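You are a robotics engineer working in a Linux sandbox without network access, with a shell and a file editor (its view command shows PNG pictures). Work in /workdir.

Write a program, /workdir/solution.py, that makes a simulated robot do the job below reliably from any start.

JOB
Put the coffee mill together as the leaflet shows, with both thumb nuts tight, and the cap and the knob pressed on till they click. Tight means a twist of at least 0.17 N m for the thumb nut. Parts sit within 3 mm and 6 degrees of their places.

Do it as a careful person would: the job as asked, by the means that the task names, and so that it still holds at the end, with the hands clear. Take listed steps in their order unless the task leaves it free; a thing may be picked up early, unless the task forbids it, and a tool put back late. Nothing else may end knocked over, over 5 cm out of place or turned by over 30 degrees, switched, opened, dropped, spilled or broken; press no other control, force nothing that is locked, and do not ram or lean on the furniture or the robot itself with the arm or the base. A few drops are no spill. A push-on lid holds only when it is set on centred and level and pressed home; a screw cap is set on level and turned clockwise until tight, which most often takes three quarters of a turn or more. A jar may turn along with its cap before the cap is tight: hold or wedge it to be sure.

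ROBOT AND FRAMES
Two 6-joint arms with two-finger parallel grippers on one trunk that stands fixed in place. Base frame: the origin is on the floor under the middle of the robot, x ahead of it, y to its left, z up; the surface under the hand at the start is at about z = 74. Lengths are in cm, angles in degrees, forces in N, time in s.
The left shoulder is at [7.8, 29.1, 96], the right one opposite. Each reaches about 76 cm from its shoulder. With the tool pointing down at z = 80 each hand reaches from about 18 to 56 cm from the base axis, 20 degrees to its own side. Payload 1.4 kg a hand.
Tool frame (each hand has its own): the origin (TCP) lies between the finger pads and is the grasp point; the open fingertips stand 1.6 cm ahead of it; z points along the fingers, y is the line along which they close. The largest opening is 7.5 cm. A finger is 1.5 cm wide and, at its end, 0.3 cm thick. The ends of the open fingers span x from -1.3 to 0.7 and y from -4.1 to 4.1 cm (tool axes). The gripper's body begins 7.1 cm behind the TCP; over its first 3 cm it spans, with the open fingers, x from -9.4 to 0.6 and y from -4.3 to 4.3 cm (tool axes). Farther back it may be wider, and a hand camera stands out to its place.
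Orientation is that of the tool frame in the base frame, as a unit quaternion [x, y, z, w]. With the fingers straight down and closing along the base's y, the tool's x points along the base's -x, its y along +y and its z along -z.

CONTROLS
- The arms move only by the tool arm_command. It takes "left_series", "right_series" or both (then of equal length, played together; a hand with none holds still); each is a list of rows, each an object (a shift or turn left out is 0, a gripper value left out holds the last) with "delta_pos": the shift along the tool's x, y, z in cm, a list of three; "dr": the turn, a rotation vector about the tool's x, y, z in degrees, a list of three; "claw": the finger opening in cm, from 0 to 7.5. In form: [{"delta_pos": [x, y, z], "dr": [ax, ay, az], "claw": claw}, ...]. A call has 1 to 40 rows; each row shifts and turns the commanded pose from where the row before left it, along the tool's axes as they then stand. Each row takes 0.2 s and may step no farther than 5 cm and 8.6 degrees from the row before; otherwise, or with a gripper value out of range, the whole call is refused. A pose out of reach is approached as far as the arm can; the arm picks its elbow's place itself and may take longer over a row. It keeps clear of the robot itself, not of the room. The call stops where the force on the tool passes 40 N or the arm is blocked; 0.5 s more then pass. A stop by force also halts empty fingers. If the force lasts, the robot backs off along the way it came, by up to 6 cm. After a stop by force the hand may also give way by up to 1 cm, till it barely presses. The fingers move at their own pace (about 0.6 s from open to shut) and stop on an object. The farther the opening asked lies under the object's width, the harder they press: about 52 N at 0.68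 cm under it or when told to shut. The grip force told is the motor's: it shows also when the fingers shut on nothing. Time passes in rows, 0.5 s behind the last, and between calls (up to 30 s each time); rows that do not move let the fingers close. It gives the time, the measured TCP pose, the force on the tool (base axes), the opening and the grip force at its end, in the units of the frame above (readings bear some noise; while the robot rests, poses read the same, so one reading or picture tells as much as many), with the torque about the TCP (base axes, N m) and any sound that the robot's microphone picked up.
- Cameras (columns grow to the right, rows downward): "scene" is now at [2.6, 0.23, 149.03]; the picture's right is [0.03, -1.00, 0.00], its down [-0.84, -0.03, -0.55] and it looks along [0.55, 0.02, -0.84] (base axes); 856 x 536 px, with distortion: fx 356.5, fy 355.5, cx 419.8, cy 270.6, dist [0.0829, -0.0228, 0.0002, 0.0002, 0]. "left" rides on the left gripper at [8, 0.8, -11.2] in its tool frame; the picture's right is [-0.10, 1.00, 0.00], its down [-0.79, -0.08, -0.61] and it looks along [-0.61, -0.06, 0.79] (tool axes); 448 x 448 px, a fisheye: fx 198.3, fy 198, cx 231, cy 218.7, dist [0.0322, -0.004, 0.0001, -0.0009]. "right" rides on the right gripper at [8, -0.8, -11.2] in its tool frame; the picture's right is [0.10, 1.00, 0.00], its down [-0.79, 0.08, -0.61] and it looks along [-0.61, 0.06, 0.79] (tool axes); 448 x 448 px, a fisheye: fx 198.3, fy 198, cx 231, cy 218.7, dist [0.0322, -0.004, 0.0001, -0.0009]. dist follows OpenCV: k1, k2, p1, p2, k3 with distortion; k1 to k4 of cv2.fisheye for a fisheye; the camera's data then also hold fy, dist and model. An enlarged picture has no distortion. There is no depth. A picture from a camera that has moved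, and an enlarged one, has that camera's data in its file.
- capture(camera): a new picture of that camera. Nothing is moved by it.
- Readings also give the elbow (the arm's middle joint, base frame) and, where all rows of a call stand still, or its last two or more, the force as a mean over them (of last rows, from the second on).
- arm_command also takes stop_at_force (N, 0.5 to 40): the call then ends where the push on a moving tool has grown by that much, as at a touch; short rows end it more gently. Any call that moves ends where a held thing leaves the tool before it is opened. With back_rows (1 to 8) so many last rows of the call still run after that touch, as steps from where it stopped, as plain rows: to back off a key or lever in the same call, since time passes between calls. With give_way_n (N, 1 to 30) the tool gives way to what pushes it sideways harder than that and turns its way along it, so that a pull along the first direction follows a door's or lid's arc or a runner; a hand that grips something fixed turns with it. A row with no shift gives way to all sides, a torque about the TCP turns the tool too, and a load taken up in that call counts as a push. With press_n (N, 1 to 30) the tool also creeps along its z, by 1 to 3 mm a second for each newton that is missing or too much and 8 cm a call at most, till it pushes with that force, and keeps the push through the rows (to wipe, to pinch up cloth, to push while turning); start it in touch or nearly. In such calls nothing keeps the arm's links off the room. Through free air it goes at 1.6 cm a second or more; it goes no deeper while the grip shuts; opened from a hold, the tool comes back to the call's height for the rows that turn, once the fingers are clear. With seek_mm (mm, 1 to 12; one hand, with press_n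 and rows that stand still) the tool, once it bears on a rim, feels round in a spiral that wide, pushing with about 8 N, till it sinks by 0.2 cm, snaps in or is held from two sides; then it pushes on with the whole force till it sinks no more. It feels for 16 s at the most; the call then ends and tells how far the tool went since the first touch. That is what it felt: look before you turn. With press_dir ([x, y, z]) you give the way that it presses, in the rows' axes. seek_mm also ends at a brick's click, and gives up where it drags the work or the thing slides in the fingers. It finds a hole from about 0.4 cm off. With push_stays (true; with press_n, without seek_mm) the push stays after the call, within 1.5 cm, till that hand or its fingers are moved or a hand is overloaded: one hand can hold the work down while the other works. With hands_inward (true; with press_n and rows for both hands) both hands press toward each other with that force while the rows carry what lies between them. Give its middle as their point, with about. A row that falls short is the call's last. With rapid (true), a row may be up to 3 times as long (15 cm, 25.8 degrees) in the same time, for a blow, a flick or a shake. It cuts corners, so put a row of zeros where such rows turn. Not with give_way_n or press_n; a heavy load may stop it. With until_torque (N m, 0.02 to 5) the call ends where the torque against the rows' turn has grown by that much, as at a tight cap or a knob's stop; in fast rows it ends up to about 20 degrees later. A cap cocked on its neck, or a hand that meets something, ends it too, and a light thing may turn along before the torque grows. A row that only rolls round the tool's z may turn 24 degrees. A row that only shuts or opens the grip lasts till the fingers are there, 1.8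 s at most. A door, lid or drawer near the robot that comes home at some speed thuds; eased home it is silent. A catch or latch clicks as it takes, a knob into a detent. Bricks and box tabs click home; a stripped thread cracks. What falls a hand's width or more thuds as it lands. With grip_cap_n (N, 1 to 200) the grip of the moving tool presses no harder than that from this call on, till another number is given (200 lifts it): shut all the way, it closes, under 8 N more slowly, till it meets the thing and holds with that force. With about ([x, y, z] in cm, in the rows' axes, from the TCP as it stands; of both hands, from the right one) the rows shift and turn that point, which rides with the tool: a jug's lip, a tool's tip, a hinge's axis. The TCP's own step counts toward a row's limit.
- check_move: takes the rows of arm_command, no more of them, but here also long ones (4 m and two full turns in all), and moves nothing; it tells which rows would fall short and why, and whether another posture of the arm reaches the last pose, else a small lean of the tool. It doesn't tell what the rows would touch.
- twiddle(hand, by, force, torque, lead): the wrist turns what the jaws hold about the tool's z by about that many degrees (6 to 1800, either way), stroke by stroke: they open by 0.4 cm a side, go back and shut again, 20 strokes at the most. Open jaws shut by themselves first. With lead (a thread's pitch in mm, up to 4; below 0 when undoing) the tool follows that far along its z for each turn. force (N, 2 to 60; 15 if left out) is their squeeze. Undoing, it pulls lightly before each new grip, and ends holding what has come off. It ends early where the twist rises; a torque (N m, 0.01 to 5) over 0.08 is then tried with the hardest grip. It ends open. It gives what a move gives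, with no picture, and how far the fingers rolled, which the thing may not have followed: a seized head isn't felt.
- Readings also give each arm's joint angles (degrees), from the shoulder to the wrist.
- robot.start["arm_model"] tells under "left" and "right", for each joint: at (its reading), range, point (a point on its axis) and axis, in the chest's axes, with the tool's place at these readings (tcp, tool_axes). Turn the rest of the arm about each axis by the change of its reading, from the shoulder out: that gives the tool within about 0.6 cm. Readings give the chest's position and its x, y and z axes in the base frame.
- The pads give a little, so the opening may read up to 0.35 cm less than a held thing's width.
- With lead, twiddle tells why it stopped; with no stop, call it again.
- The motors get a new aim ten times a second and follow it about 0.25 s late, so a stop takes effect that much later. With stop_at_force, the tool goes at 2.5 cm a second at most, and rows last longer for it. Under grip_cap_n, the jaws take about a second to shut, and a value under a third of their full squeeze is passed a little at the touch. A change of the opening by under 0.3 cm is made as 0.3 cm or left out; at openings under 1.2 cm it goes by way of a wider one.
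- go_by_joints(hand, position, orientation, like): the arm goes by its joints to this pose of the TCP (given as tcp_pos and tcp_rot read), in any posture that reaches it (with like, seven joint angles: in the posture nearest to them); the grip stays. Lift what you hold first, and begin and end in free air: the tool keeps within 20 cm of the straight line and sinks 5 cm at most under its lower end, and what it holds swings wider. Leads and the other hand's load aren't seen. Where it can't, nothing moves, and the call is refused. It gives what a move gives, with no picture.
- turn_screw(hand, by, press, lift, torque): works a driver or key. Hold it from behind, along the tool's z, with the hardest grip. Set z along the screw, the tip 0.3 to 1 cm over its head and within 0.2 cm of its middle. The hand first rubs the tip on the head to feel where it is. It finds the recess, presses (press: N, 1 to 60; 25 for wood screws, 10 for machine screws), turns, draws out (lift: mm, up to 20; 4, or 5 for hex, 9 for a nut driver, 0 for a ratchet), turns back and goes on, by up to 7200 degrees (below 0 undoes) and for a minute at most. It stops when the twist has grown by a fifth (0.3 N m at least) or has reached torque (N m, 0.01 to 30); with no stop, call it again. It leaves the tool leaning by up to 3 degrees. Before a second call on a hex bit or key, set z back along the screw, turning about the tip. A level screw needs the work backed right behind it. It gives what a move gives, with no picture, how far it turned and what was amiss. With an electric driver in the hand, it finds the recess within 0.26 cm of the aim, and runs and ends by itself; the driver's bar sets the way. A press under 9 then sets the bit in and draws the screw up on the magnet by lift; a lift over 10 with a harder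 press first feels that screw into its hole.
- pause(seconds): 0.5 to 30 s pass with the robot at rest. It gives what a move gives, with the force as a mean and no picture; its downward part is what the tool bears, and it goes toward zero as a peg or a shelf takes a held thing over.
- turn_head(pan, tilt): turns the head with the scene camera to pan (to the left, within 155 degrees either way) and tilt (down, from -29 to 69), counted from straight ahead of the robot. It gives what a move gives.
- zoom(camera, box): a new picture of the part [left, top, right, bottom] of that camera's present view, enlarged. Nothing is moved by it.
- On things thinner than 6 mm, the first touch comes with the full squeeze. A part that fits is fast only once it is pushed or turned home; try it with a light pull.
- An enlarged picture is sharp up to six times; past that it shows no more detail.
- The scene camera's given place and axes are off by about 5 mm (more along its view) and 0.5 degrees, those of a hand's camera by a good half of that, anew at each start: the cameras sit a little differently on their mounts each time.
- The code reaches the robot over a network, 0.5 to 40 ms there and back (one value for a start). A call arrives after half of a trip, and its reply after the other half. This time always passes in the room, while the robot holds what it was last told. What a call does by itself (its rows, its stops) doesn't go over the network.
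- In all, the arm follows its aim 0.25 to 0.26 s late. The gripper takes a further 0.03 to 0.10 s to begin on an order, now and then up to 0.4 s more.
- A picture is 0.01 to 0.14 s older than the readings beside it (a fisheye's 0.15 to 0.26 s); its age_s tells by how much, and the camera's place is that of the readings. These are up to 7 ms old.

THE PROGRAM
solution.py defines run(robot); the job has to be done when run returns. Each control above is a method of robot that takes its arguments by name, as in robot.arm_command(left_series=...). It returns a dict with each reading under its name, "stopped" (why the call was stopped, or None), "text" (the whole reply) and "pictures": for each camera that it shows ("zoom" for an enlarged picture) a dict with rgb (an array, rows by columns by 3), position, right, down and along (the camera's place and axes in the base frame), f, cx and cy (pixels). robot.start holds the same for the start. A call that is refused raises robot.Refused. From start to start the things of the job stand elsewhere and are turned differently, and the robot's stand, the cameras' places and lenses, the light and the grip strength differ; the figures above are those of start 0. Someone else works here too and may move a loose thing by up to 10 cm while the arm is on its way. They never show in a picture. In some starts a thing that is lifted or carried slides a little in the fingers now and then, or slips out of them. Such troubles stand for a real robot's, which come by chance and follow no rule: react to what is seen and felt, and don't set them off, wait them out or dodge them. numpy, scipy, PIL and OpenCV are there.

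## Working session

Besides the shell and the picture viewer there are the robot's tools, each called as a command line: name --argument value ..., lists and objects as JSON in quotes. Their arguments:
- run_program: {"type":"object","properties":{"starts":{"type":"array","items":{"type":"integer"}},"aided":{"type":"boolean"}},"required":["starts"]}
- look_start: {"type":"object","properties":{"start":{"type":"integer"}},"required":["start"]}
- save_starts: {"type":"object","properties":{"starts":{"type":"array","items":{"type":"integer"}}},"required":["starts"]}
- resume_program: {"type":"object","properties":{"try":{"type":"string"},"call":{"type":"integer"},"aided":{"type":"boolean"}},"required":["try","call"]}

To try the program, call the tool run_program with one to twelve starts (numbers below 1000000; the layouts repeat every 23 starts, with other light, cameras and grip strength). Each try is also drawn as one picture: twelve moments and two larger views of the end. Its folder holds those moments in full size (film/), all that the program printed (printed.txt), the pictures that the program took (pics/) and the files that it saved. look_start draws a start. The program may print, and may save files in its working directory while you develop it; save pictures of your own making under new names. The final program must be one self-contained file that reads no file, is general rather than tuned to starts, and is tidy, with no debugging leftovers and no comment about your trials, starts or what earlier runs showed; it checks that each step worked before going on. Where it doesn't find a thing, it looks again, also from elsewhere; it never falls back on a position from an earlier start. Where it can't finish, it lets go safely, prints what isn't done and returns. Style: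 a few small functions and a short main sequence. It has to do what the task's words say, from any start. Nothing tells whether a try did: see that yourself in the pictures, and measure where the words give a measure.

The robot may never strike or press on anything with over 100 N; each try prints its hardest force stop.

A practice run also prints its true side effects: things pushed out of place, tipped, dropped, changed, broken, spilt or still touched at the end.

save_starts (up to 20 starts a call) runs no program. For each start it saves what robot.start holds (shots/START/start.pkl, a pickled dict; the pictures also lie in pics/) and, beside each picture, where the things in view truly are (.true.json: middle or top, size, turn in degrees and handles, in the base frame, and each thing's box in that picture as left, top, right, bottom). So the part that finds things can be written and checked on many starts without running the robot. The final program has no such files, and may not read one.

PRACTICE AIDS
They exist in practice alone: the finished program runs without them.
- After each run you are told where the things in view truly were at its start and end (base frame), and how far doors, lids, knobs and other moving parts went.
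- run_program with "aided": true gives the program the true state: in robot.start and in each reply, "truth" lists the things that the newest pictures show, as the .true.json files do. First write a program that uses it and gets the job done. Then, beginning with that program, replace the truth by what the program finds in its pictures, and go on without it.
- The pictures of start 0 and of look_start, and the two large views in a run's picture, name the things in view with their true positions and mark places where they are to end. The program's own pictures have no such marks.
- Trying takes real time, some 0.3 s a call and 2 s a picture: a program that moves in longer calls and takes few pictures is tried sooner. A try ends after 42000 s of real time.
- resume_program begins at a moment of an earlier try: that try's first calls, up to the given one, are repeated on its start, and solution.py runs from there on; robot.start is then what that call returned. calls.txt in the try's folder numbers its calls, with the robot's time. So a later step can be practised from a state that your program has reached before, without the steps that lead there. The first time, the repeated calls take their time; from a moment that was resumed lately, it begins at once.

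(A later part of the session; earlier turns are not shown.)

```bash
cd /workdir && cat src/a_geom.py src/b_shapes.py src/c_parts.py
```

```text
import contextlib
import itertools
import re
from dataclasses import dataclass, field

import cv2
import numpy as np
from numpy.linalg import inv, norm
from scipy import ndimage
from scipy.linalg import block_diag
from scipy.spatial import ConvexHull, KDTree
from scipy.spatial.transform import Rotation

# ---------------------------------------------------------------- poses (4 x 4, cm and degrees)

TABLE = 74.0


class Trouble(Exception):
    """A step did not go as it should."""


def shift(x=0.0, y=0.0, z=0.0):
    pose = np.eye(4)
    pose[:3, 3] = x, y, z
    return pose


def turn(x=0.0, y=0.0, z=0.0):
    pose = np.eye(4)
    pose[:3, :3] = cv2.Rodrigues(np.radians([x, y, z]))[0]
    return pose


def place(pose):
    return pose[:3, 3].copy()


def rotvec(pose):
    return Rotation.from_matrix(pose[:3, :3]).as_rotvec(degrees=True)


def carry(pose, points):
    return np.asarray(points, float) @ pose[:3, :3].T + pose[:3, 3]


def nudged(pose, change):
    """The pose shifted by change[:3] and turned on the spot by change[3:], in the outer axes."""
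    return shift(*(place(pose) + change[:3])) @ turn(*change[3:]) @ shift(*-place(pose)) @ pose


def gap(start, end):
    """The change that takes one pose to the other."""
    return np.r_[place(end) - place(start), rotvec(end @ inv(start))]


def lever(arm):
    """Turns a change of pose at one point into the change at a point that is fixed to it."""
    return np.block([[np.eye(3), np.radians(np.cross(np.eye(3), arm)).T], [np.zeros((3, 3)), np.eye(3)]])


def bearing(vector):
    return np.degrees(np.arctan2(vector[1], vector[0]))


def yaw(pose):
    return bearing(pose[:, 0])


def tilt(pose):
    return np.degrees(np.arccos(np.clip(pose[2, 2], -1, 1)))


def standing(x, y, angle=0.0):
    return shift(x, y, TABLE) @ turn(z=angle)


def wrap(angle, period=360.0):
    return (angle + period / 2) % period - period / 2


# ---------------------------------------------------------------- the arms' kinematics

SHOULDER = {"left": np.array([6.0, 30.0, 96.0]), "right": np.array([6.0, -30.0, 96.0])}
UPPER_ARM, FOREARM, FOREARM_KINK, WRIST_LINK = 26.4, 25.224, 13.8, 7.4
WRIST_TO_TCP = shift(4.4, 0, 16.63)
LOWEST, HIGHEST = np.array([[-120, -40, 28, -88, -88, -118], [120, 118, 170, 85, 88, 118]])
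ERRORS = {side: np.zeros(12) for side in SHOULDER}  # of the six joint readings and the shoulder's pose; learnt by looking


def footing(side, as_told):
    """An arm's joint offsets and its shoulder's pose: the true ones, or those that the robot reckons with."""
    errors = ERRORS[side] * (not as_told)
    return errors[:6], shift(*SHOULDER[side] + errors[6:9]) @ turn(*errors[9:])


def joint_frames(side, q, as_told=False):
    """The frames of the six joints, and last the tool's."""
    offsets, shoulder = footing(side, as_told)
    q = q + offsets
    links = [shoulder @ turn(z=q[0]), shift(x=2) @ turn(y=q[1]),
             shift(z=UPPER_ARM) @ turn(y=q[2] - FOREARM_KINK), shift(z=FOREARM) @ turn(y=q[3] + FOREARM_KINK),
             shift(z=WRIST_LINK) @ turn(x=q[4]), turn(z=q[5]), WRIST_TO_TCP]
    return list(itertools.accumulate(links, np.matmul))


def tool_pose(side, q, as_told=False):
    return joint_frames(side, q, as_told)[-1]


def joints(side, poses, as_told=False):
    """The joint angles for one or many tool poses; for one out of reach, the elbow is just past its range."""
    offsets, shoulder = footing(side, as_told)
    poses, straightest = inv(shoulder) @ poses, 1 if as_told else 0.97
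    x, y, z = np.moveaxis(poses[..., :3, :] @ inv(WRIST_TO_TCP)[:, 3], -1, 0)
    swing, (along, across, upward) = np.arctan2(y, x), np.moveaxis(poses[..., :3, :3], (-2, -1), (0, 1))
    ahead, aside = np.cos(swing) * along + np.sin(swing) * across, np.cos(swing) * across - np.sin(swing) * along
    pitch = np.arctan2(ahead[2], upward[2]) % (2 * np.pi)
    out, up = np.hypot(x, y) - 2 - WRIST_LINK * np.sin(pitch), z - WRIST_LINK * np.cos(pitch)
    bend = np.arccos(np.clip((out**2 + up**2 - UPPER_ARM**2 - FOREARM**2) / (2 * UPPER_ARM * FOREARM), -1, straightest))
    lift = np.arctan2(out, up) - np.arctan2(FOREARM * np.sin(bend), UPPER_ARM + FOREARM * np.cos(bend))
    angles = [swing, lift, bend, pitch - lift - bend, -np.arcsin(aside[2].clip(-1, 1)), np.arctan2(aside[0], aside[1])]
    return np.degrees(np.stack(angles, -1)) + [0, 0, FOREARM_KINK, -FOREARM_KINK, 0, 0] - offsets


def jacobian(side, q):
    """The tool's shift (cm) and turn (degrees) for one degree of each joint."""
    *frames, tool = joint_frames(side, q)
    axes = np.array([frame[:3, k] for frame, k in zip(frames, (2, 1, 1, 1, 0, 2))])
    levers = place(tool) - [place(frame) for frame in frames]
    return np.c_[np.radians(np.cross(axes, levers)), axes].T


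def hand_pose(point, heading, lean):
    """The tool with its fingertips at a point, closing level, and leaning from straight down towards a heading."""
    return shift(*point) @ turn(z=heading) @ turn(y=180 - lean) @ shift(z=-1.6)


def outward(side, point):
    return bearing(np.asarray(point)[:2] - SHOULDER[side][:2])


# ---------------------------------------------------------------- shapes; a model is a list of (shape, pose)


def spaced(start, end, step):
    count = int(norm(end - start) / step + 0.613)
    return start + np.outer((np.arange(count) + 0.5) / max(count, 1), end - start)


class Turned:
    """A solid of revolution about z. Its (radius, z) corners run from the bottom inside, out, up and back in."""

    def __init__(self, corners, soft=()):
        self.start = np.array(corners, float) + np.outer(np.arange(len(corners)), [0, 1e-4])
        self.end = np.roll(self.start, -1, axis=0)
        self.normal = (self.end - self.start) @ [[0, -1], [1, 0]]
        self.sharp = ~np.isin(np.arange(len(corners)), soft)
        angles = np.linspace(0, 2 * np.pi, 12, endpoint=False)
        self.corners = np.array([(r * np.cos(a), r * np.sin(a), z) for r, z in corners for a in angles])
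        self.pieces = [self.corners[12 * k:12 * k + 24] for k in np.flatnonzero(self.normal[:, 0] > 0.02)]

    def edges(self, eye, step):
        """Rows of point and direction along the creases and the outline that face the eye."""
        found, away, side = [], norm(eye[:2]), np.arctan2(eye[1], eye[0])
        for k, (r, z) in enumerate(self.start):
            angles = np.linspace(0, 2 * np.pi, int(2 * np.pi * r / step), endpoint=False)
            cos, sin, one = np.cos(angles + side), np.sin(angles + side), np.ones(len(angles))
            before, after = self.normal[[k - 1, k]] @ [away * np.cos(angles) - r, (eye[2] - z) * one] > 0
            found.append(np.c_[r * cos, r * sin, z * one, -sin, cos, 0 * one][(before != after) | after & self.sharp[k]])
            graze = (r - (eye[2] - z) * self.normal[k, 1] / self.normal[k, 0]) / away
            if abs(graze) < 1 and self.normal[k, 0] > 0.01:
                for angle in side + np.arccos(graze), side - np.arccos(graze):
                    lift = np.array([[np.cos(angle), np.sin(angle), 0], [0, 0, 1]])
                    points = spaced(self.start[k] @ lift, self.end[k] @ lift, step)
                    found.append(np.c_[points, 0 * points + (self.end[k] - self.start[k]) @ lift])
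        return np.vstack(found)

    def surface(self, step):
        profile = np.vstack([self.start, *(spaced(a, b, step) for a, b in zip(self.start, self.end))])
        return np.array([(r * np.cos(a), r * np.sin(a), z) for r, z in profile
                         for a in np.arange(0, 2 * np.pi, step / (r + 0.2))])

    def hides(self, points, rays):
        """Whether each ray, from its point on, passes through the surface."""
        (r0, z0), (r1, z1) = self.start.T[:, :, None], self.end.T[:, :, None]
        slope = (r1 - r0) / (z1 - z0)
        radius, growth = r0 + slope * (points[:, 2] - z0), slope * rays[:, 2]
        a = (rays[:, :2]**2).sum(1) - growth**2
        b = (rays[:, :2] * points[:, :2]).sum(1) - radius * growth
        square = b**2 - a * ((points[:, :2]**2).sum(1) - radius**2)
        way = (-b + np.multiply.outer([-1, 1], np.sqrt(np.abs(square)))) / a
        z = points[:, 2] + way * rays[:, 2]
        return ((square > 0) & (way > 0) & ((z - z0) * (z - z1) <= 0)).any((0, 1))


class Block:
    """A convex solid, given by its corners."""

    def __init__(self, corners):
        self.corners = np.array(corners, float)
        hull, self.pieces = ConvexHull(self.corners), [self.corners]
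        self.planes, self.faces = hull.equations, self.corners[hull.simplices]
        self.creases = [(i, j, self.corners[np.delete(hull.simplices[i], k)])
                        for (i, k), j in np.ndenumerate(hull.neighbors)
                        if i < j and self.planes[i, :3] @ self.planes[j, :3] < 0.99]

    def edges(self, eye, step):
        found, facing = [np.zeros((0, 6))], self.planes @ np.r_[eye, 1] > 0
        for i, j, (start, end) in self.creases:
            if facing[i] or facing[j]:
                points = spaced(start, end, step)
                found.append(np.hstack([points, 0 * points + end - start]))
        return np.vstack(found)

    def surface(self, step):
        count = int(norm(np.ptp(self.corners, axis=0)) / step) + 1
        shares = np.array([(i, j, count - i - j) for i in range(count + 1) for j in range(count + 1 - i)]) / count
        return (shares @ self.faces).reshape(-1, 3)

    def hides(self, points, rays):
        closing = rays @ self.planes[:, :3].T + 1e-12
        way = -(points @ self.planes[:, :3].T + self.planes[:, 3]) / closing
        return np.where(closing < 0, way, 0).max(1).clip(0) < np.where(closing > 0, way, np.inf).min(1)


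def turned(corners, soft=(), x=0.0, y=0.0):
    return [(Turned(corners, soft), shift(x, y))]


def tube(inner, outer, bottom, top, x=0.0, y=0.0):
    return turned([(inner, bottom), (outer, bottom), (outer, top), (inner, top)], x=x, y=y)


def box(xs, ys, zs):
    return [(Block(list(itertools.product(xs, ys, zs))), np.eye(4))]


def posed(model, pose):
    return [(shape, pose @ local) for shape, local in model]


def outline(model, eye, step, others=()):
    """Points and directions along those edges of a model that neither it nor the others hide."""
    rows = [(shape.edges(carry(inv(pose), eye), step), pose) for shape, pose in model]
    points = np.vstack([carry(pose, row[:, :3]) for row, pose in rows])
    directions = np.vstack([row[:, 3:] @ pose[:3, :3].T for row, pose in rows])
    for shape, pose in [*model, *others]:
        rays = (eye - points) / norm(eye - points, axis=1)[:, None]
        seen = ~shape.hides(carry(inv(pose), points + 0.05 * rays), rays @ pose[:3, :3])
        points, directions = points[seen], directions[seen]
    return points, directions / norm(directions, axis=1)[:, None]


def corners(model):
    return np.vstack([carry(pose, shape.corners) for shape, pose in model])



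def surface(model, step=0.6):
    """Points all over a model, about a step apart."""
    points = np.vstack([carry(pose, shape.surface(step)) for shape, pose in model])
    return points[np.unique(np.round(points / (0.7 * step)), axis=0, return_index=True)[1]]


def clearance(blocks, pose, points):
    """How far the nearest point stays from a model of blocks at a pose; 3 cm at the most."""
    points, least = carry(inv(pose), points), 3.0
    for block, local in blocks:
        own = carry(inv(local), points)
        own = own[((own > block.corners.min(0) - least) & (own < block.corners.max(0) + least)).all(1)]
        least = (own @ block.planes[:, :3].T + block.planes[:, 3]).max(1).min(initial=least)
    return least


# ---------------------------------------------------------------- the parts, each standing on z = 0

DECK = 9.7
STUD = [(0, DECK), (0.285, DECK), (0.285, 11.36), (0.22, 11.5), (0, 11.5)]
MODEL = {
    "case": box((-6.6, 6.6), (-6.6, 6.6), (8.57, DECK)) + box((-6.77, 6.77), (-6.77, 6.77), (0.4, 1.13))
    + box((-5.8, 5.8), (-5.8, 5.8), (5.28, 8.57)) + box((-5.8, -2.9), (-5.8, 5.8), (1.13, 5.28))
    + box((2.9, 5.8), (-5.8, 5.8), (1.13, 5.28)) + box((-5.7, 5.7), (4.2, 5.8), (1.13, 5.28))
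    + box((-2.5, 2.5), (-5.81, -5.5), (6.07, 7.67)) + turned([(2.35, DECK), (0, DECK + 0.01)])
    + turned(STUD, [2], 5, 5) + turned(STUD, [2], -5, -5),
    "holder": box((-3, 3), (-3, 3), (0, 2)),
    "shaft": turned([(0, 0), (0.3, 0), (0.3, 1), (0.8, 1), (0.8, 2.6), (1.3, 2.6), (1.3, 3.05), (0.55, 5.13),
                     (0.445, 5.13), (0.445, 11.2), (0, 11.2)], [6]) + box((-0.29, 0.29), (-0.29, 0.29), (11.2, 12.45))
    + turned([(0, 12.45), (0.245, 12.45), (0.245, 13.3), (0.16, 13.4), (0, 13.4)], [2]),
    "ring": turned([(1.635, 0), (1.92, 0), (2.016, 0.12), (2.016, 2.8), (1.635, 2.8), (1.2, 1.4)], [0, 1, 5]),
    "hopper": turned([(1.6, 0), (2.5, 0), (2.5, 1.25), (3.593, 2.99), (3.593, 4.6), (3.287, 4.6), (3.287, 2.99),
                      (1.6, 1.25)], [0, 2, 3, 6, 7])
    + turned([(0.484, 3), (0.947, 3), (0.947, 4), (0.484, 4)], [0, 1])
    + box((2.3, 8.167), (-1.09, 1.09), (0, 0.36)) + turned([(0.378, 0.36), (0, 0.37)], x=7.08)
    + box((-8.167, -2.3), (-1.09, 1.09), (0, 0.36)) + turned([(0.378, 0.36), (0, 0.37)], x=-7.08),
    "nut": turned([(0.326, 0), (0.73, 0), (0.73, 0.41), (1.209, 0.41), (1.209, 1.39), (0.326, 1.39)], [0]),
    "lid": turned([(0.505, 0), (2.9, 0), (2.9, 0.28), (3.504, 0.28), (3.504, 0.706), (1.198, 0.706), (1.198, 1.71),
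                   (0.505, 1.71)], [0]),
    "spacer": turned([(0.479, 0), (0.896, 0), (0.896, 1.02), (0.479, 1.02)], [0]),
    "crank": box((-0.887, 0.887), (-0.887, 0.887), (0, 1.136)) + box((-0.344, 0.344), (-0.344, 0.344), (0.8, 1.138))
    + box((0.7, 7.4), (-0.576, 0.576), (0.04, 0.713))
    + turned([(0, 0), (1.087, 0), (1.087, 0.88), (0.29, 0.88), (0.29, 1.98), (0.21, 2.08), (0, 2.08)], [4], x=8.21),
    "cap": turned([(0, 0), (0.785, 0), (0.785, 1.096), (0.71, 1.452), (0.333, 1.772), (0, 1.772)], [3, 4]),
    "knob": turned([(0, 0), (0.775, 0), (0.993, 0.873), (1.446, 1.955), (1.446, 2.829), (0.897, 3.436), (0, 3.436)], [2, 3]),
    "drawer": box((-2.745, 2.745), (-3.9, 6.06), (0, 3.6)) + box((-2.415, 2.415), (-3.34, 5.73), (3.3, 3.602))
    + box((-3.145, 3.145), (-4.28, -3.67), (0.06, 4.29)) + posed(tube(0, 0.87, 5.2, 6.06), shift(z=2.08) @ turn(x=90)),
    "leaflet": posed(box((0, 0.1), (-21, 21), (0, 29.7)), turn(y=33)),
}
SURFACE = {kind: surface(model, 1.5 if kind == "leaflet" else 0.6) for kind, model in MODEL.items()}


@dataclass(eq=False)
class Thing:
    """A part at a pose, with the parts that are mounted on it; their poses are in its frame."""
    kind: str
    pose: np.ndarray
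    parts: list = field(default_factory=list)

    @property
    def model(self):
        return MODEL[self.kind] + [shape for part in self.parts for shape in part.shapes]

    @property
    def shapes(self):
        return posed(self.model, self.pose)

    @property
    def points(self):
        return carry(self.pose, np.vstack([SURFACE[self.kind], *(part.points for part in self.parts)]))

    def part(self, kind):
        return [part for part in self.parts if part.kind == kind][-1]


def points_of(things, *left_out):
    return np.vstack([np.zeros((0, 3))] + [thing.points for thing in things if thing not in left_out])


FINGER = [(1.6, -0.557, 0.626, 0, 0.291), (-1.014, -2.636, 0.624, 0.048, 0.739), (-6, -7.5, 0.696, 0.401, 2.744)]

GRIPPER = (box((-9.4, 0.7), (-4.5, 4.5), (-10.1, -6.2)) + box((-8.4, -0.4), (-4, 4), (-22, -10.1))
           + box((0, 10.3), (-2.2, 2.2), (-13.7, -10)))
FOREARM_SHAPE, WRIST_SHAPE = box((-4, 4), (-4, 4), (0, FOREARM + 3)), box((-4, 4), (-4, 4), (0, WRIST_LINK + 3))


def fingers(width):
    """The fingers in the tool's frame, from their cross-sections: z, x from, x to, y from, y to."""
    return [(Block([(x, side * (width / 2 + y), cut[0]) for cut in cuts for x in cut[1:3] for y in cut[3:]]), np.eye(4))
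            for side in (1, -1) for cuts in zip(FINGER, FINGER[1:])]
```

```bash
cd /workdir && cat src/d_fit.py src/e_arm.py src/g_find.py
```

```text
# ---------------------------------------------------------------- fitting a model to the edges in pictures


def camera_pose(data):
    return np.r_[np.c_[data["right"], data["down"], data["along"], data["position"]], [[0, 0, 0, 1]]]


class Picture:
    """A picture without distortion, and the pose of its camera."""

    def __init__(self, data, pose=None):
        self.rgb, self.f, self.centre = data["rgb"], data["f"], np.array([data["cx"], data["cy"]])
        self.pose = camera_pose(data) if pose is None else pose
        self.size = np.array(self.rgb.shape[1::-1])
        self.smooth = cv2.GaussianBlur(self.rgb.astype(np.float32), (0, 0), 0.8)
        self.grain = max(0.4, np.median(norm(self.smooth[::5, 2::5] - self.smooth[::5, :-2:5], axis=2)) / 2)

    def pixels(self, points):
        local = (points - self.pose[:3, 3]) @ self.pose[:3, :3]
        return self.centre + self.f * local[..., :2] / np.maximum(local[..., 2:], 0.1)

    def on_level(self, pixels, z):
        rays = (np.asarray(pixels) - self.centre) / self.f @ self.pose[:3, :2].T + self.pose[:3, 2]
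        return place(self.pose) + rays * (z - self.pose[2, 3]) / rays[..., 2:]

    def scale(self, point):
        return self.f / max(carry(inv(self.pose), point)[2], 1.0)

    def trace(self, model, pose, others, step):
        """A model's edge pixels, their normals, and how the pixels move with a change of the pose."""
        points, directions = outline(posed(model, pose), place(self.pose), step / self.scale(place(pose)), others)
        pixels = self.pixels(points)
        inside = ((pixels > 2) & (pixels < self.size - 3)).all(1)
        points, directions, pixels = points[inside], directions[inside], pixels[inside]
        normals = (self.pixels(points + 1e-3 * directions) - pixels) @ [[0, 1], [-1, 0]]
        moves = [axis + 0 * points for axis in np.eye(3)] + [np.cross(np.radians(axis), points - place(pose)) for axis in np.eye(3)]
        flow = np.stack([self.pixels(points + 1e-3 * move) - pixels for move in moves], -1) * 1e3
        return pixels, normals / (norm(normals, axis=1)[:, None] + 1e-12), flow

    def edges_across(self, pixels, normals, reach):
        """Offsets and strengths (0 to 1) of the picture's edges along each normal."""
        offsets = np.arange(-reach - 4.0, reach + 5)
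        spots = (pixels[:, None, None] + normals[:, None, None] * offsets[:, None]
                 + (normals @ [[0, 1], [-1, 0]])[:, None, None] * np.linspace(-3, 3, 5)[:, None, None])
        strips = cv2.remap(self.smooth, spots.reshape(len(pixels), -1, 2).astype(np.float32), None, cv2.INTER_CUBIC,
                           borderMode=cv2.BORDER_REPLICATE).reshape(len(pixels), 5, -1, 3)
        across = norm(np.gradient(strips.mean(1), axis=1), axis=2)
        along = norm(strips[:, 3:].mean(1) - strips[:, :2].mean(1), axis=2)[:, 4:-4] / 4.5
        before, here, after = across[:, 3:-5], across[:, 4:-4], across[:, 5:-3]
        clear = (here - 2 * along - 0.5 * np.minimum(across[:, 1:-7], across[:, 7:-1]) - 0.3 * self.grain).clip(0)
        strength = ((here > before) & (here >= after)) * clear / (clear + 1.5 * self.grain)
        return offsets[4:-4] + 0.5 * (after - before) / (2 * here - before - after).clip(1e-3), strength

    def edge_maps(self, low, high, cell):
        """For eight directions, how edgy each cell of a part of the picture is."""
        fine = max(1.0, cell / 3)
        size = np.maximum(((high - low) / fine).astype(int), 8)
        part = cv2.warpAffine(cv2.GaussianBlur(self.smooth, (0, 0), 0.7 * fine), np.c_[np.eye(2), -low] / fine,
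                              tuple(size), borderMode=cv2.BORDER_REPLICATE)
        down, right = np.gradient(part, axis=(0, 1))
        angles = np.arange(8, dtype=np.float32) * np.pi / 8
        steep = np.array([norm(right * np.cos(a) + down * np.sin(a), axis=2) for a in angles])
        clear = (steep - 2 * np.roll(steep, 4, 0) - ndimage.grey_opening(steep, (1, 7, 7)) - 0.5 * self.grain).clip(0)
        return clear / (clear + 1.0 + self.grain), fine


def search(model, pose, picture, spread, others=()):
    """The rough pose, within about twice the spread, at which most of a model's edges show in the picture."""
    size = np.ptp(picture.pixels(corners(posed(model, pose))), axis=0).clip(20, 500).mean()
    pixels, normals, flow = picture.trace(model, pose, others, max(2.0, size / 25))
    if len(pixels) < 10:
        return pose
    margin = (2.5 * norm(flow * spread, axis=2).max(0) + 0.1 * size).clip(0, 250)
    low, cell = (pixels.min(0) - margin).clip(0), max(1.0, size / 70)
    maps, fine = picture.edge_maps(low, np.minimum(pixels.max(0) + margin, picture.size), cell)
    layers = np.round(np.arctan2(normals[:, 1], normals[:, 0]) * 8 / np.pi).astype(int) % 8
    stir = np.einsum("nki,nkj->ij", flow * spread, flow * spread) / len(pixels)
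    random, best = np.random.default_rng(0), np.zeros((1, 6))
    for wander, slack in (1e3, 4), (4, 2), (2, 1), (1, 0.5):
        width = 2 * int(slack * cell / fine * 0.6) + 1
        wide = ndimage.uniform_filter(ndimage.maximum_filter(maps, (1, width, width)), (1, width, width))
        wide -= 0.7 * ndimage.uniform_filter(wide, (1, 4 * width + 9, 4 * width + 9))
        steps = random.multivariate_normal(np.zeros(6), inv(np.eye(6) + 4 * stir / (wander * cell)**2), 4000)
        tries = np.r_[best, np.resize(best, steps.shape) + steps * (1 if wander > 4 else 0.7)]
        spots = ((pixels - low)[:, :, None] + flow * spread @ tries.T) / fine + 0.5
        rows, columns = spots[:, 1].clip(0, wide.shape[1] - 1).astype(int), spots[:, 0].clip(0, wide.shape[2] - 1).astype(int)
        scores = wide[layers[:, None], rows, columns].mean(0) - 0.002 * (tries**2).sum(1)
        best = tries[np.argsort(-scores)[:int(20 * slack)]]
    return nudged(pose, best[0] * spread)


@dataclass
class Fit:
    pose: np.ndarray
    share: float


def refine(model, pose, pictures, spread, others=(), expected=None, reach=6):
    """Draws a model's edges onto the pictures'. The fit's share tells how many of them were found."""
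    expected, share = pose if expected is None else expected, 0.0
    stiffness = np.diag(np.maximum(spread, 1e-4)**-2.0)
    for blurs in np.geomspace(reach / 2, 0.7, 18).reshape(3, 6):
        traces = [(picture, *picture.trace(model, pose, others, 4)) for picture in pictures]
        found = [(*picture.edges_across(pixels, normals, reach), np.einsum("nk,nkj->nj", normals, flow))
                 for picture, pixels, normals, flow in traces if len(pixels) > 5]
        if not found:
            return Fit(pose, 0.0)
        offsets, strength, slopes = (np.vstack(column) for column in zip(*found))
        change, pull = np.zeros(6), gap(pose, expected)
        for blur in np.repeat(blurs, 3):
            miss = offsets - (slopes @ change)[:, None]
            weights = strength * np.exp(-0.5 * (miss / blur)**2)
            weights /= weights.sum(1, keepdims=True) + 0.25
            normal = 0.3 * slopes.T * weights.sum(1) @ slopes + stiffness
            change = np.linalg.solve(normal, 0.3 * slopes.T @ (weights * offsets).sum(1) + stiffness @ pull)
        pose, share = nudged(pose, change), (2 * strength * np.exp(-0.5 * miss**2)).max(1).clip(0, 1).mean()
    return Fit(pose, float(share))


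def locate(model, pose, picture, spread, others=()):
    spread = np.asarray(spread, float)
    return refine(model, search(model, pose, picture, spread, others), [picture], spread, others, pose)


# ---------------------------------------------------------------- cameras and arms

STIFFNESS = np.array([60, 68, 70, 14, 5, 3.5])  # of each joint, N m a radian
SHAKE = np.array([0.4, 1, -1.2, 0.6, 0.6, 0.7])  # degrees that free each joint from its friction
DRIFT = np.diag([0.05] * 6 + [0.02] * 6 + [0.08, 0.08, 0.05, 0.05, 0.05, 0.2])**2  # of the errors and a thing between looks
LEAST_SHARE = 0.45


def zoom(robot, camera, pose, points):
    """An enlarged picture that takes in the points, from a camera that is at the pose."""
    lens, local = robot.start["pictures"][camera], carry(inv(pose), points)
    size, flat = np.array(lens["rgb"].shape[1::-1]), (local[:, :2] / local[:, 2:].clip(1)).clip(-1.2, 1.2)
    height = size[1] * max((np.ptp(flat, axis=0) / size).max(), 1 / (6 * lens["f"]))
    ends = (flat.min(0) + flat.max(0)) / 2 + [[0, -height / 2], [0, height / 2]]
    aside = norm(ends, axis=1)[:, None]
    out = np.arctan(aside) if lens.get("model") == "fisheye" else aside
    pixels = [lens["cx"], lens["cy"]] + lens["f"] * ends * (out + lens["dist"][0] * out**3) / aside
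    part = np.r_[(pixels.min(0) - [8, 0]).clip(0, size - 16), (pixels.max(0) + [8, 0]).clip(16, size)]
    return robot.zoom(camera=camera, box=part.tolist())["pictures"]["zoom"]


def around(points, margin):
    return (np.reshape(points, (-1, 1, 3)) + margin * np.r_[np.eye(3), -np.eye(3)]).reshape(-1, 3)


def line(start, end, step):
    """Poses from after the start to the end, at most a step (cm) or twice as many degrees apart."""
    change = gap(start, end)
    count = int(max(norm(change[:3]), norm(change[3:]) / 2) / step) + 1
    return [nudged(start, change * (k + 1) / count) for k in range(count)]


def shaken(postures, first, last):
    """The postures with a shake that goes from one strength to another."""
    return [q + SHAKE * (-1)**k * size for k, (q, size) in enumerate(zip(postures, np.linspace(first, last, len(postures))))]


class Arm:
    """An arm that learns from its camera how far its readings are off."""

    def __init__(self, robot, side):
        self.robot, self.side, self.heard = robot, side, set()
        self.hold(None)
        self.read(robot.start)
        self.aim = tool_pose(side, self.angles, as_told=True)
        self.mount = inv(self.aim) @ camera_pose(robot.start["pictures"][side])
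        ERRORS[side], ties = np.zeros(12), np.eye(12)
        ties[6:9, :6] = -jacobian(side, joints(side, hand_pose(SHOULDER[side] + [40, 0, -12], 0, 0)))[:3]
        self.doubt = ties @ np.diag([1, 0.6, 0.7, 3.5, 2.5, 2, 0.4, 0.4, 0.4, 0.2, 0.8, 0.1])**2 @ ties.T

    def hold(self, load, origin=None, errand=None):
        """Notes the part in the fingers, where it stood, and its home on the mill. Only an empty hand's sag is known."""
        self.load, self.origin, self.errand = load, origin, errand
        self.sag, self.samples = np.zeros(6), 0 if load else 3

    def read(self, reply):
        pose = shift(*reply[self.side + "_tcp_pos"])
        pose[:3, :3] = Rotation.from_quat(reply[self.side + "_tcp_rot"]).as_matrix()
        self.angles, self.width = joints(self.side, pose, as_told=True), reply[self.side + "_grip_width"]

    @property
    def pose(self):
        return tool_pose(self.side, self.angles)

    def play(self, postures, claw=None, **options):
        """Sets the fingers, then aims the joints at one posture a row. Gives the robot's reply."""
        rows = [] if claw is None else [{"claw": float(np.clip(claw, 0, 7.5))}]
        for angles in postures:
            for pose in line(self.aim, tool_pose(self.side, angles, as_told=True), 4.25):
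                step = inv(self.aim) @ pose  # the robot takes it to two decimals
                rows.append({"delta_pos": place(step).round(2).tolist(), "dr": rotvec(step).round(2).tolist()})
                self.aim = self.aim @ shift(*rows[-1]["delta_pos"]) @ turn(*rows[-1]["dr"])
        for first in range(0, len(rows), 40):
            reply = self.robot.arm_command(**{self.side + "_series": rows[first:first + 40]}, **options)
            self.read(reply)
            self.heard.update(re.findall(r"\w+", reply["text"].partition("heard:")[2].partition("\n")[0]))
            if reply["stopped"] or "out of reach" in reply["text"]:
                self.relax()
                break
        if self.load and ("left the tool" in reply["text"] or self.width < 0.03):
            kind = self.load.kind
            self.hold(None)
            raise Trouble(f"the {kind} slipped out of the fingers")
        return reply

    def relax(self):
        """Aims the arm at where it is."""
        self.aim = tool_pose(self.side, self.angles, as_told=True)
        with contextlib.suppress(self.robot.Refused):
            self.read(self.robot.go_by_joints(hand=self.side, position=place(self.aim).tolist(),
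                                              orientation=Rotation.from_matrix(self.aim[:3, :3]).as_quat().tolist()))

    def posture(self, pose, force=(0, 0, 0)):
        """What to aim the joints at, to be at a pose and push there with a force (N)."""
        angles = joints(self.side, pose)
        torques = np.degrees(jacobian(self.side, angles)[:3].T @ force) / 100
        return angles + self.sag + np.degrees(torques / STIFFNESS)

    def follow(self, poses, force=(0, 0, 0), **options):
        return self.play([self.posture(pose, force) for pose in [*poses, poses[-1]]], **options)

    def move(self, goal, step=1.0, **options):
        return self.follow(line(self.pose, goal, step), **options)

    def ease(self, goal):
        """Goes to a pose close by, with a dying shake that keeps the joints from sticking short of it."""
        *way, last = (self.posture(pose) for pose in line(self.pose, goal, 0.4))
        self.play(shaken(way[::-1], -0.6, -0.6)[::-1] + shaken([last] * 7, 0.9, 0.2) + [last] * 2)

    def settle(self, goal, within=0.08):
        """Goes exactly to a pose in free air, and learns on the way how the arm sags."""
        before, self.samples = self.sag, min(self.samples, 3)
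        for _ in range(4):
            self.ease(goal)
            miss, self.samples = norm(gap(self.pose, goal)[:3] * [1, 1, 0.7]), self.samples + 1
            self.sag = (self.sag + (joints(self.side, goal) - self.angles) * max(1 / self.samples, miss / (miss + 0.4))).clip(-4, 4)
            if miss < within:
                return
        if miss > 0.45:
            self.sag = before
            raise Trouble("the hand did not get to its place")

    def grip(self, width, force=200):
        self.play([joints(self.side, self.aim, as_told=True)], claw=width, grip_cap_n=force)

    def let_go(self):
        self.hold(None)
        self.follow([self.pose], claw=self.width + 1)

    @contextlib.contextmanager
    def leaving(self, way):
        """Whatever happens at the work, the hand then goes off straight, by this way from where it began."""
        start, width = self.pose, None if self.load else self.width
        try:
            yield
        finally:
            along = way / norm(way)
            self.move(shift(*along * (along @ (place(start) + way - place(self.pose)))) @ self.pose, 0.8,
                      claw=None if self.load else width)

    def hand(self):
        return posed(fingers(self.width) + (self.load.shapes if self.load else []), self.pose)

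    def picture(self, points):
        return Picture(zoom(self.robot, self.side, self.pose @ self.mount, points), self.pose @ self.mount)

    def find_fingers(self):
        """Learns where the camera sits on the hand."""
        picture = self.picture(around(carry(self.pose, [[0, -4, 0], [0, 4, 0]]), 1.2))
        fit = locate(fingers(self.width), self.pose, picture, [0.35, 0.35, 0.35, 0.25, 0.25, 0.25])
        self.mount = inv(fit.pose) @ picture.pose

    def see(self, thing, spread, others, focus):
        """Where a thing shows in a picture of the focus; it is expected within a spread of its pose."""
        for spread in np.asarray(spread), 2.5 * np.asarray(spread) + [0.2, 0.2, 0.1, 0, 0, 1]:
            picture = self.picture(around(focus, 0.4 + 2 * spread[:2].max()))
            fit = locate(thing.model, thing.pose, picture, spread, others)
            if spread[:3].max() > 0.9:
                fit = locate(thing.model, fit.pose, picture, spread / 2, others)
            fit = refine(thing.model, fit.pose, [picture], spread + [1, 1, 1, 3, 3, 3], others, reach=3)
            if fit.share > LEAST_SHARE + 0.15:
                break
        if fit.share < LEAST_SHARE:
            raise Trouble(f"the {thing.kind} is not where it should be")
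        return fit.pose

    def see_load(self, others):
        """Learns how the load lies in the fingers."""
        load = Thing(self.load.kind, self.pose @ self.load.pose)
        others = others + posed(fingers(self.width), self.pose)
        self.load.pose = inv(self.pose) @ self.see(load, [0.15, 0.15, 0.15, 2, 2, 2], others, corners(load.shapes))

    def expect(self, spread):
        """Begins to watch a new thing, whose pose is known within a spread."""
        self.doubt = block_diag(self.doubt[:12, :12], np.diag(spread)**2)

    def watch(self, thing, others, focus):
        """Looks at a thing, and corrects its pose and the arm's errors together (a Kalman filter)."""
        middle, size = (focus.min(0) + focus.max(0)) / 2, np.ptp(focus, axis=0)
        own = lever(middle - place(thing.pose))
        slopes = np.c_[lever(middle - place(self.pose)) @ jacobian(self.side, self.angles),
                       lever(middle - SHOULDER[self.side]), -own]
        self.doubt = self.doubt + DRIFT
        expected = slopes @ self.doubt @ slopes.T
        seen = self.see(thing, np.sqrt(np.diag(expected)) + [0.05, 0.05, 0.05, 0.1, 0.1, 0.3], others + self.hand(), focus)
        depth = (middle - place(self.pose @ self.mount)) * (0.002 + 0.015 / size.max())
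        noise = block_diag((0.02 + 0.003 * norm(middle - place(self.pose)))**2 * np.eye(3) + np.outer(depth, depth),
                           np.diag(0.1 + 20 / np.array([size.max(), size.max(), size[:2].max()])**2)**2)
        gain = self.doubt @ slopes.T @ inv(expected + noise)
        change = gain @ own @ gap(seen, thing.pose)
        self.doubt = self.doubt - gain @ slopes @ self.doubt
        ERRORS[self.side], thing.pose = ERRORS[self.side] + change[:12], nudged(thing.pose, change[12:])


# ---------------------------------------------------------------- finding things on the table


def overview(robot):
    """One large picture of the table, put together from six enlarged ones of the head's camera."""
    robot.turn_head(pan=0, tilt=58)
    pose = camera_pose(robot.capture(camera="scene")["pictures"]["scene"])
    whole = {"rgb": np.zeros((840, 2020, 3), np.uint8), "f": 1000, "cx": 1010, "cy": 430}
    for x, y in itertools.product((-0.66, 0.66, 0), (-0.21, 0.19)):
        tile = zoom(robot, "scene", pose, carry(pose, [[x, y - 0.235, 1], [x, y + 0.235, 1]]))
        warp = lens_matrix(whole) @ (inv(pose) @ camera_pose(tile))[:3, :3] @ inv(lens_matrix(tile))
        cv2.warpPerspective(tile["rgb"], warp, (2020, 840), whole["rgb"], borderMode=cv2.BORDER_TRANSPARENT)
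    return Picture(whole, pose)


def lens_matrix(data):
    return np.array([[data["f"], 0, data["cx"]], [0, data["f"], data["cy"]], [0, 0, 1]])


def silhouette(picture, shapes, low=(0, 0), size=None):
    """The pixels that the shapes cover, in the whole picture or in a part of it."""
    canvas = np.zeros((picture.size if size is None else size)[::-1], np.uint8)
    for shape, pose in shapes:
        for piece in shape.pieces:
            pixels = 8 * (picture.pixels(carry(pose, piece)) - low)
            cv2.fillConvexPoly(canvas, cv2.convexHull(pixels.astype(np.int32)), 1, shift=3)
    return canvas


def disc(radius):
    return cv2.getStructuringElement(cv2.MORPH_ELLIPSE, (2 * radius + 1,) * 2)


class Table:
    """The outline of the table's top."""

    def __init__(self, points):
        self.sides = ConvexHull(points[:, :2]).equations

    def margin(self, spots):
        return -(np.asarray(spots) @ self.sides[:, :2].T + self.sides[:, 2]).max(-1)


class View:
    """A picture of the table, sorted into bare table (-1), things on it (1), and what tells nothing (0)."""

    def __init__(self, picture, table=None):
        self.picture = picture
        self.tints = np.log(picture.smooth + 5) @ np.float32([[1, 0, 1 / 3], [-1, 1, 1 / 3], [0, -1, 1 / 3]])
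        spots = picture.on_level(np.moveaxis(np.indices(picture.size[::-1])[::-1], 0, -1), TABLE)
        ahead = (np.abs(spots[..., :2] - [45, 0]) < [25, 45]).all(-1)
        light = cv2.GaussianBlur(self.tints[..., 2], (0, 0), 0.8)
        steep = np.hypot(*np.gradient(light))
        plain = steep - cv2.morphologyEx(steep, cv2.MORPH_OPEN, disc(4)) < 0.018
        warm = self.tints[..., :2].sum(-1)
        self.coloured = warm - np.median(warm[ahead & plain & (warm < 0.6)]) > 0.42
        count, regions = cv2.connectedComponents(cv2.morphologyEx(np.uint8(plain & ~self.coloured), cv2.MORPH_OPEN, disc(5)))
        self.bare = regions == 1 + np.bincount(regions[ahead], minlength=count)[1:].argmax()
        self.table = table or Table(spots[self.bare])
        self.marks = np.where(cv2.dilate(np.uint8(self.bare), disc(2)), -1, self.table.margin(spots[::4, ::4, :2]).repeat(4, 0).repeat(4, 1) > 0).astype(np.float32)
```

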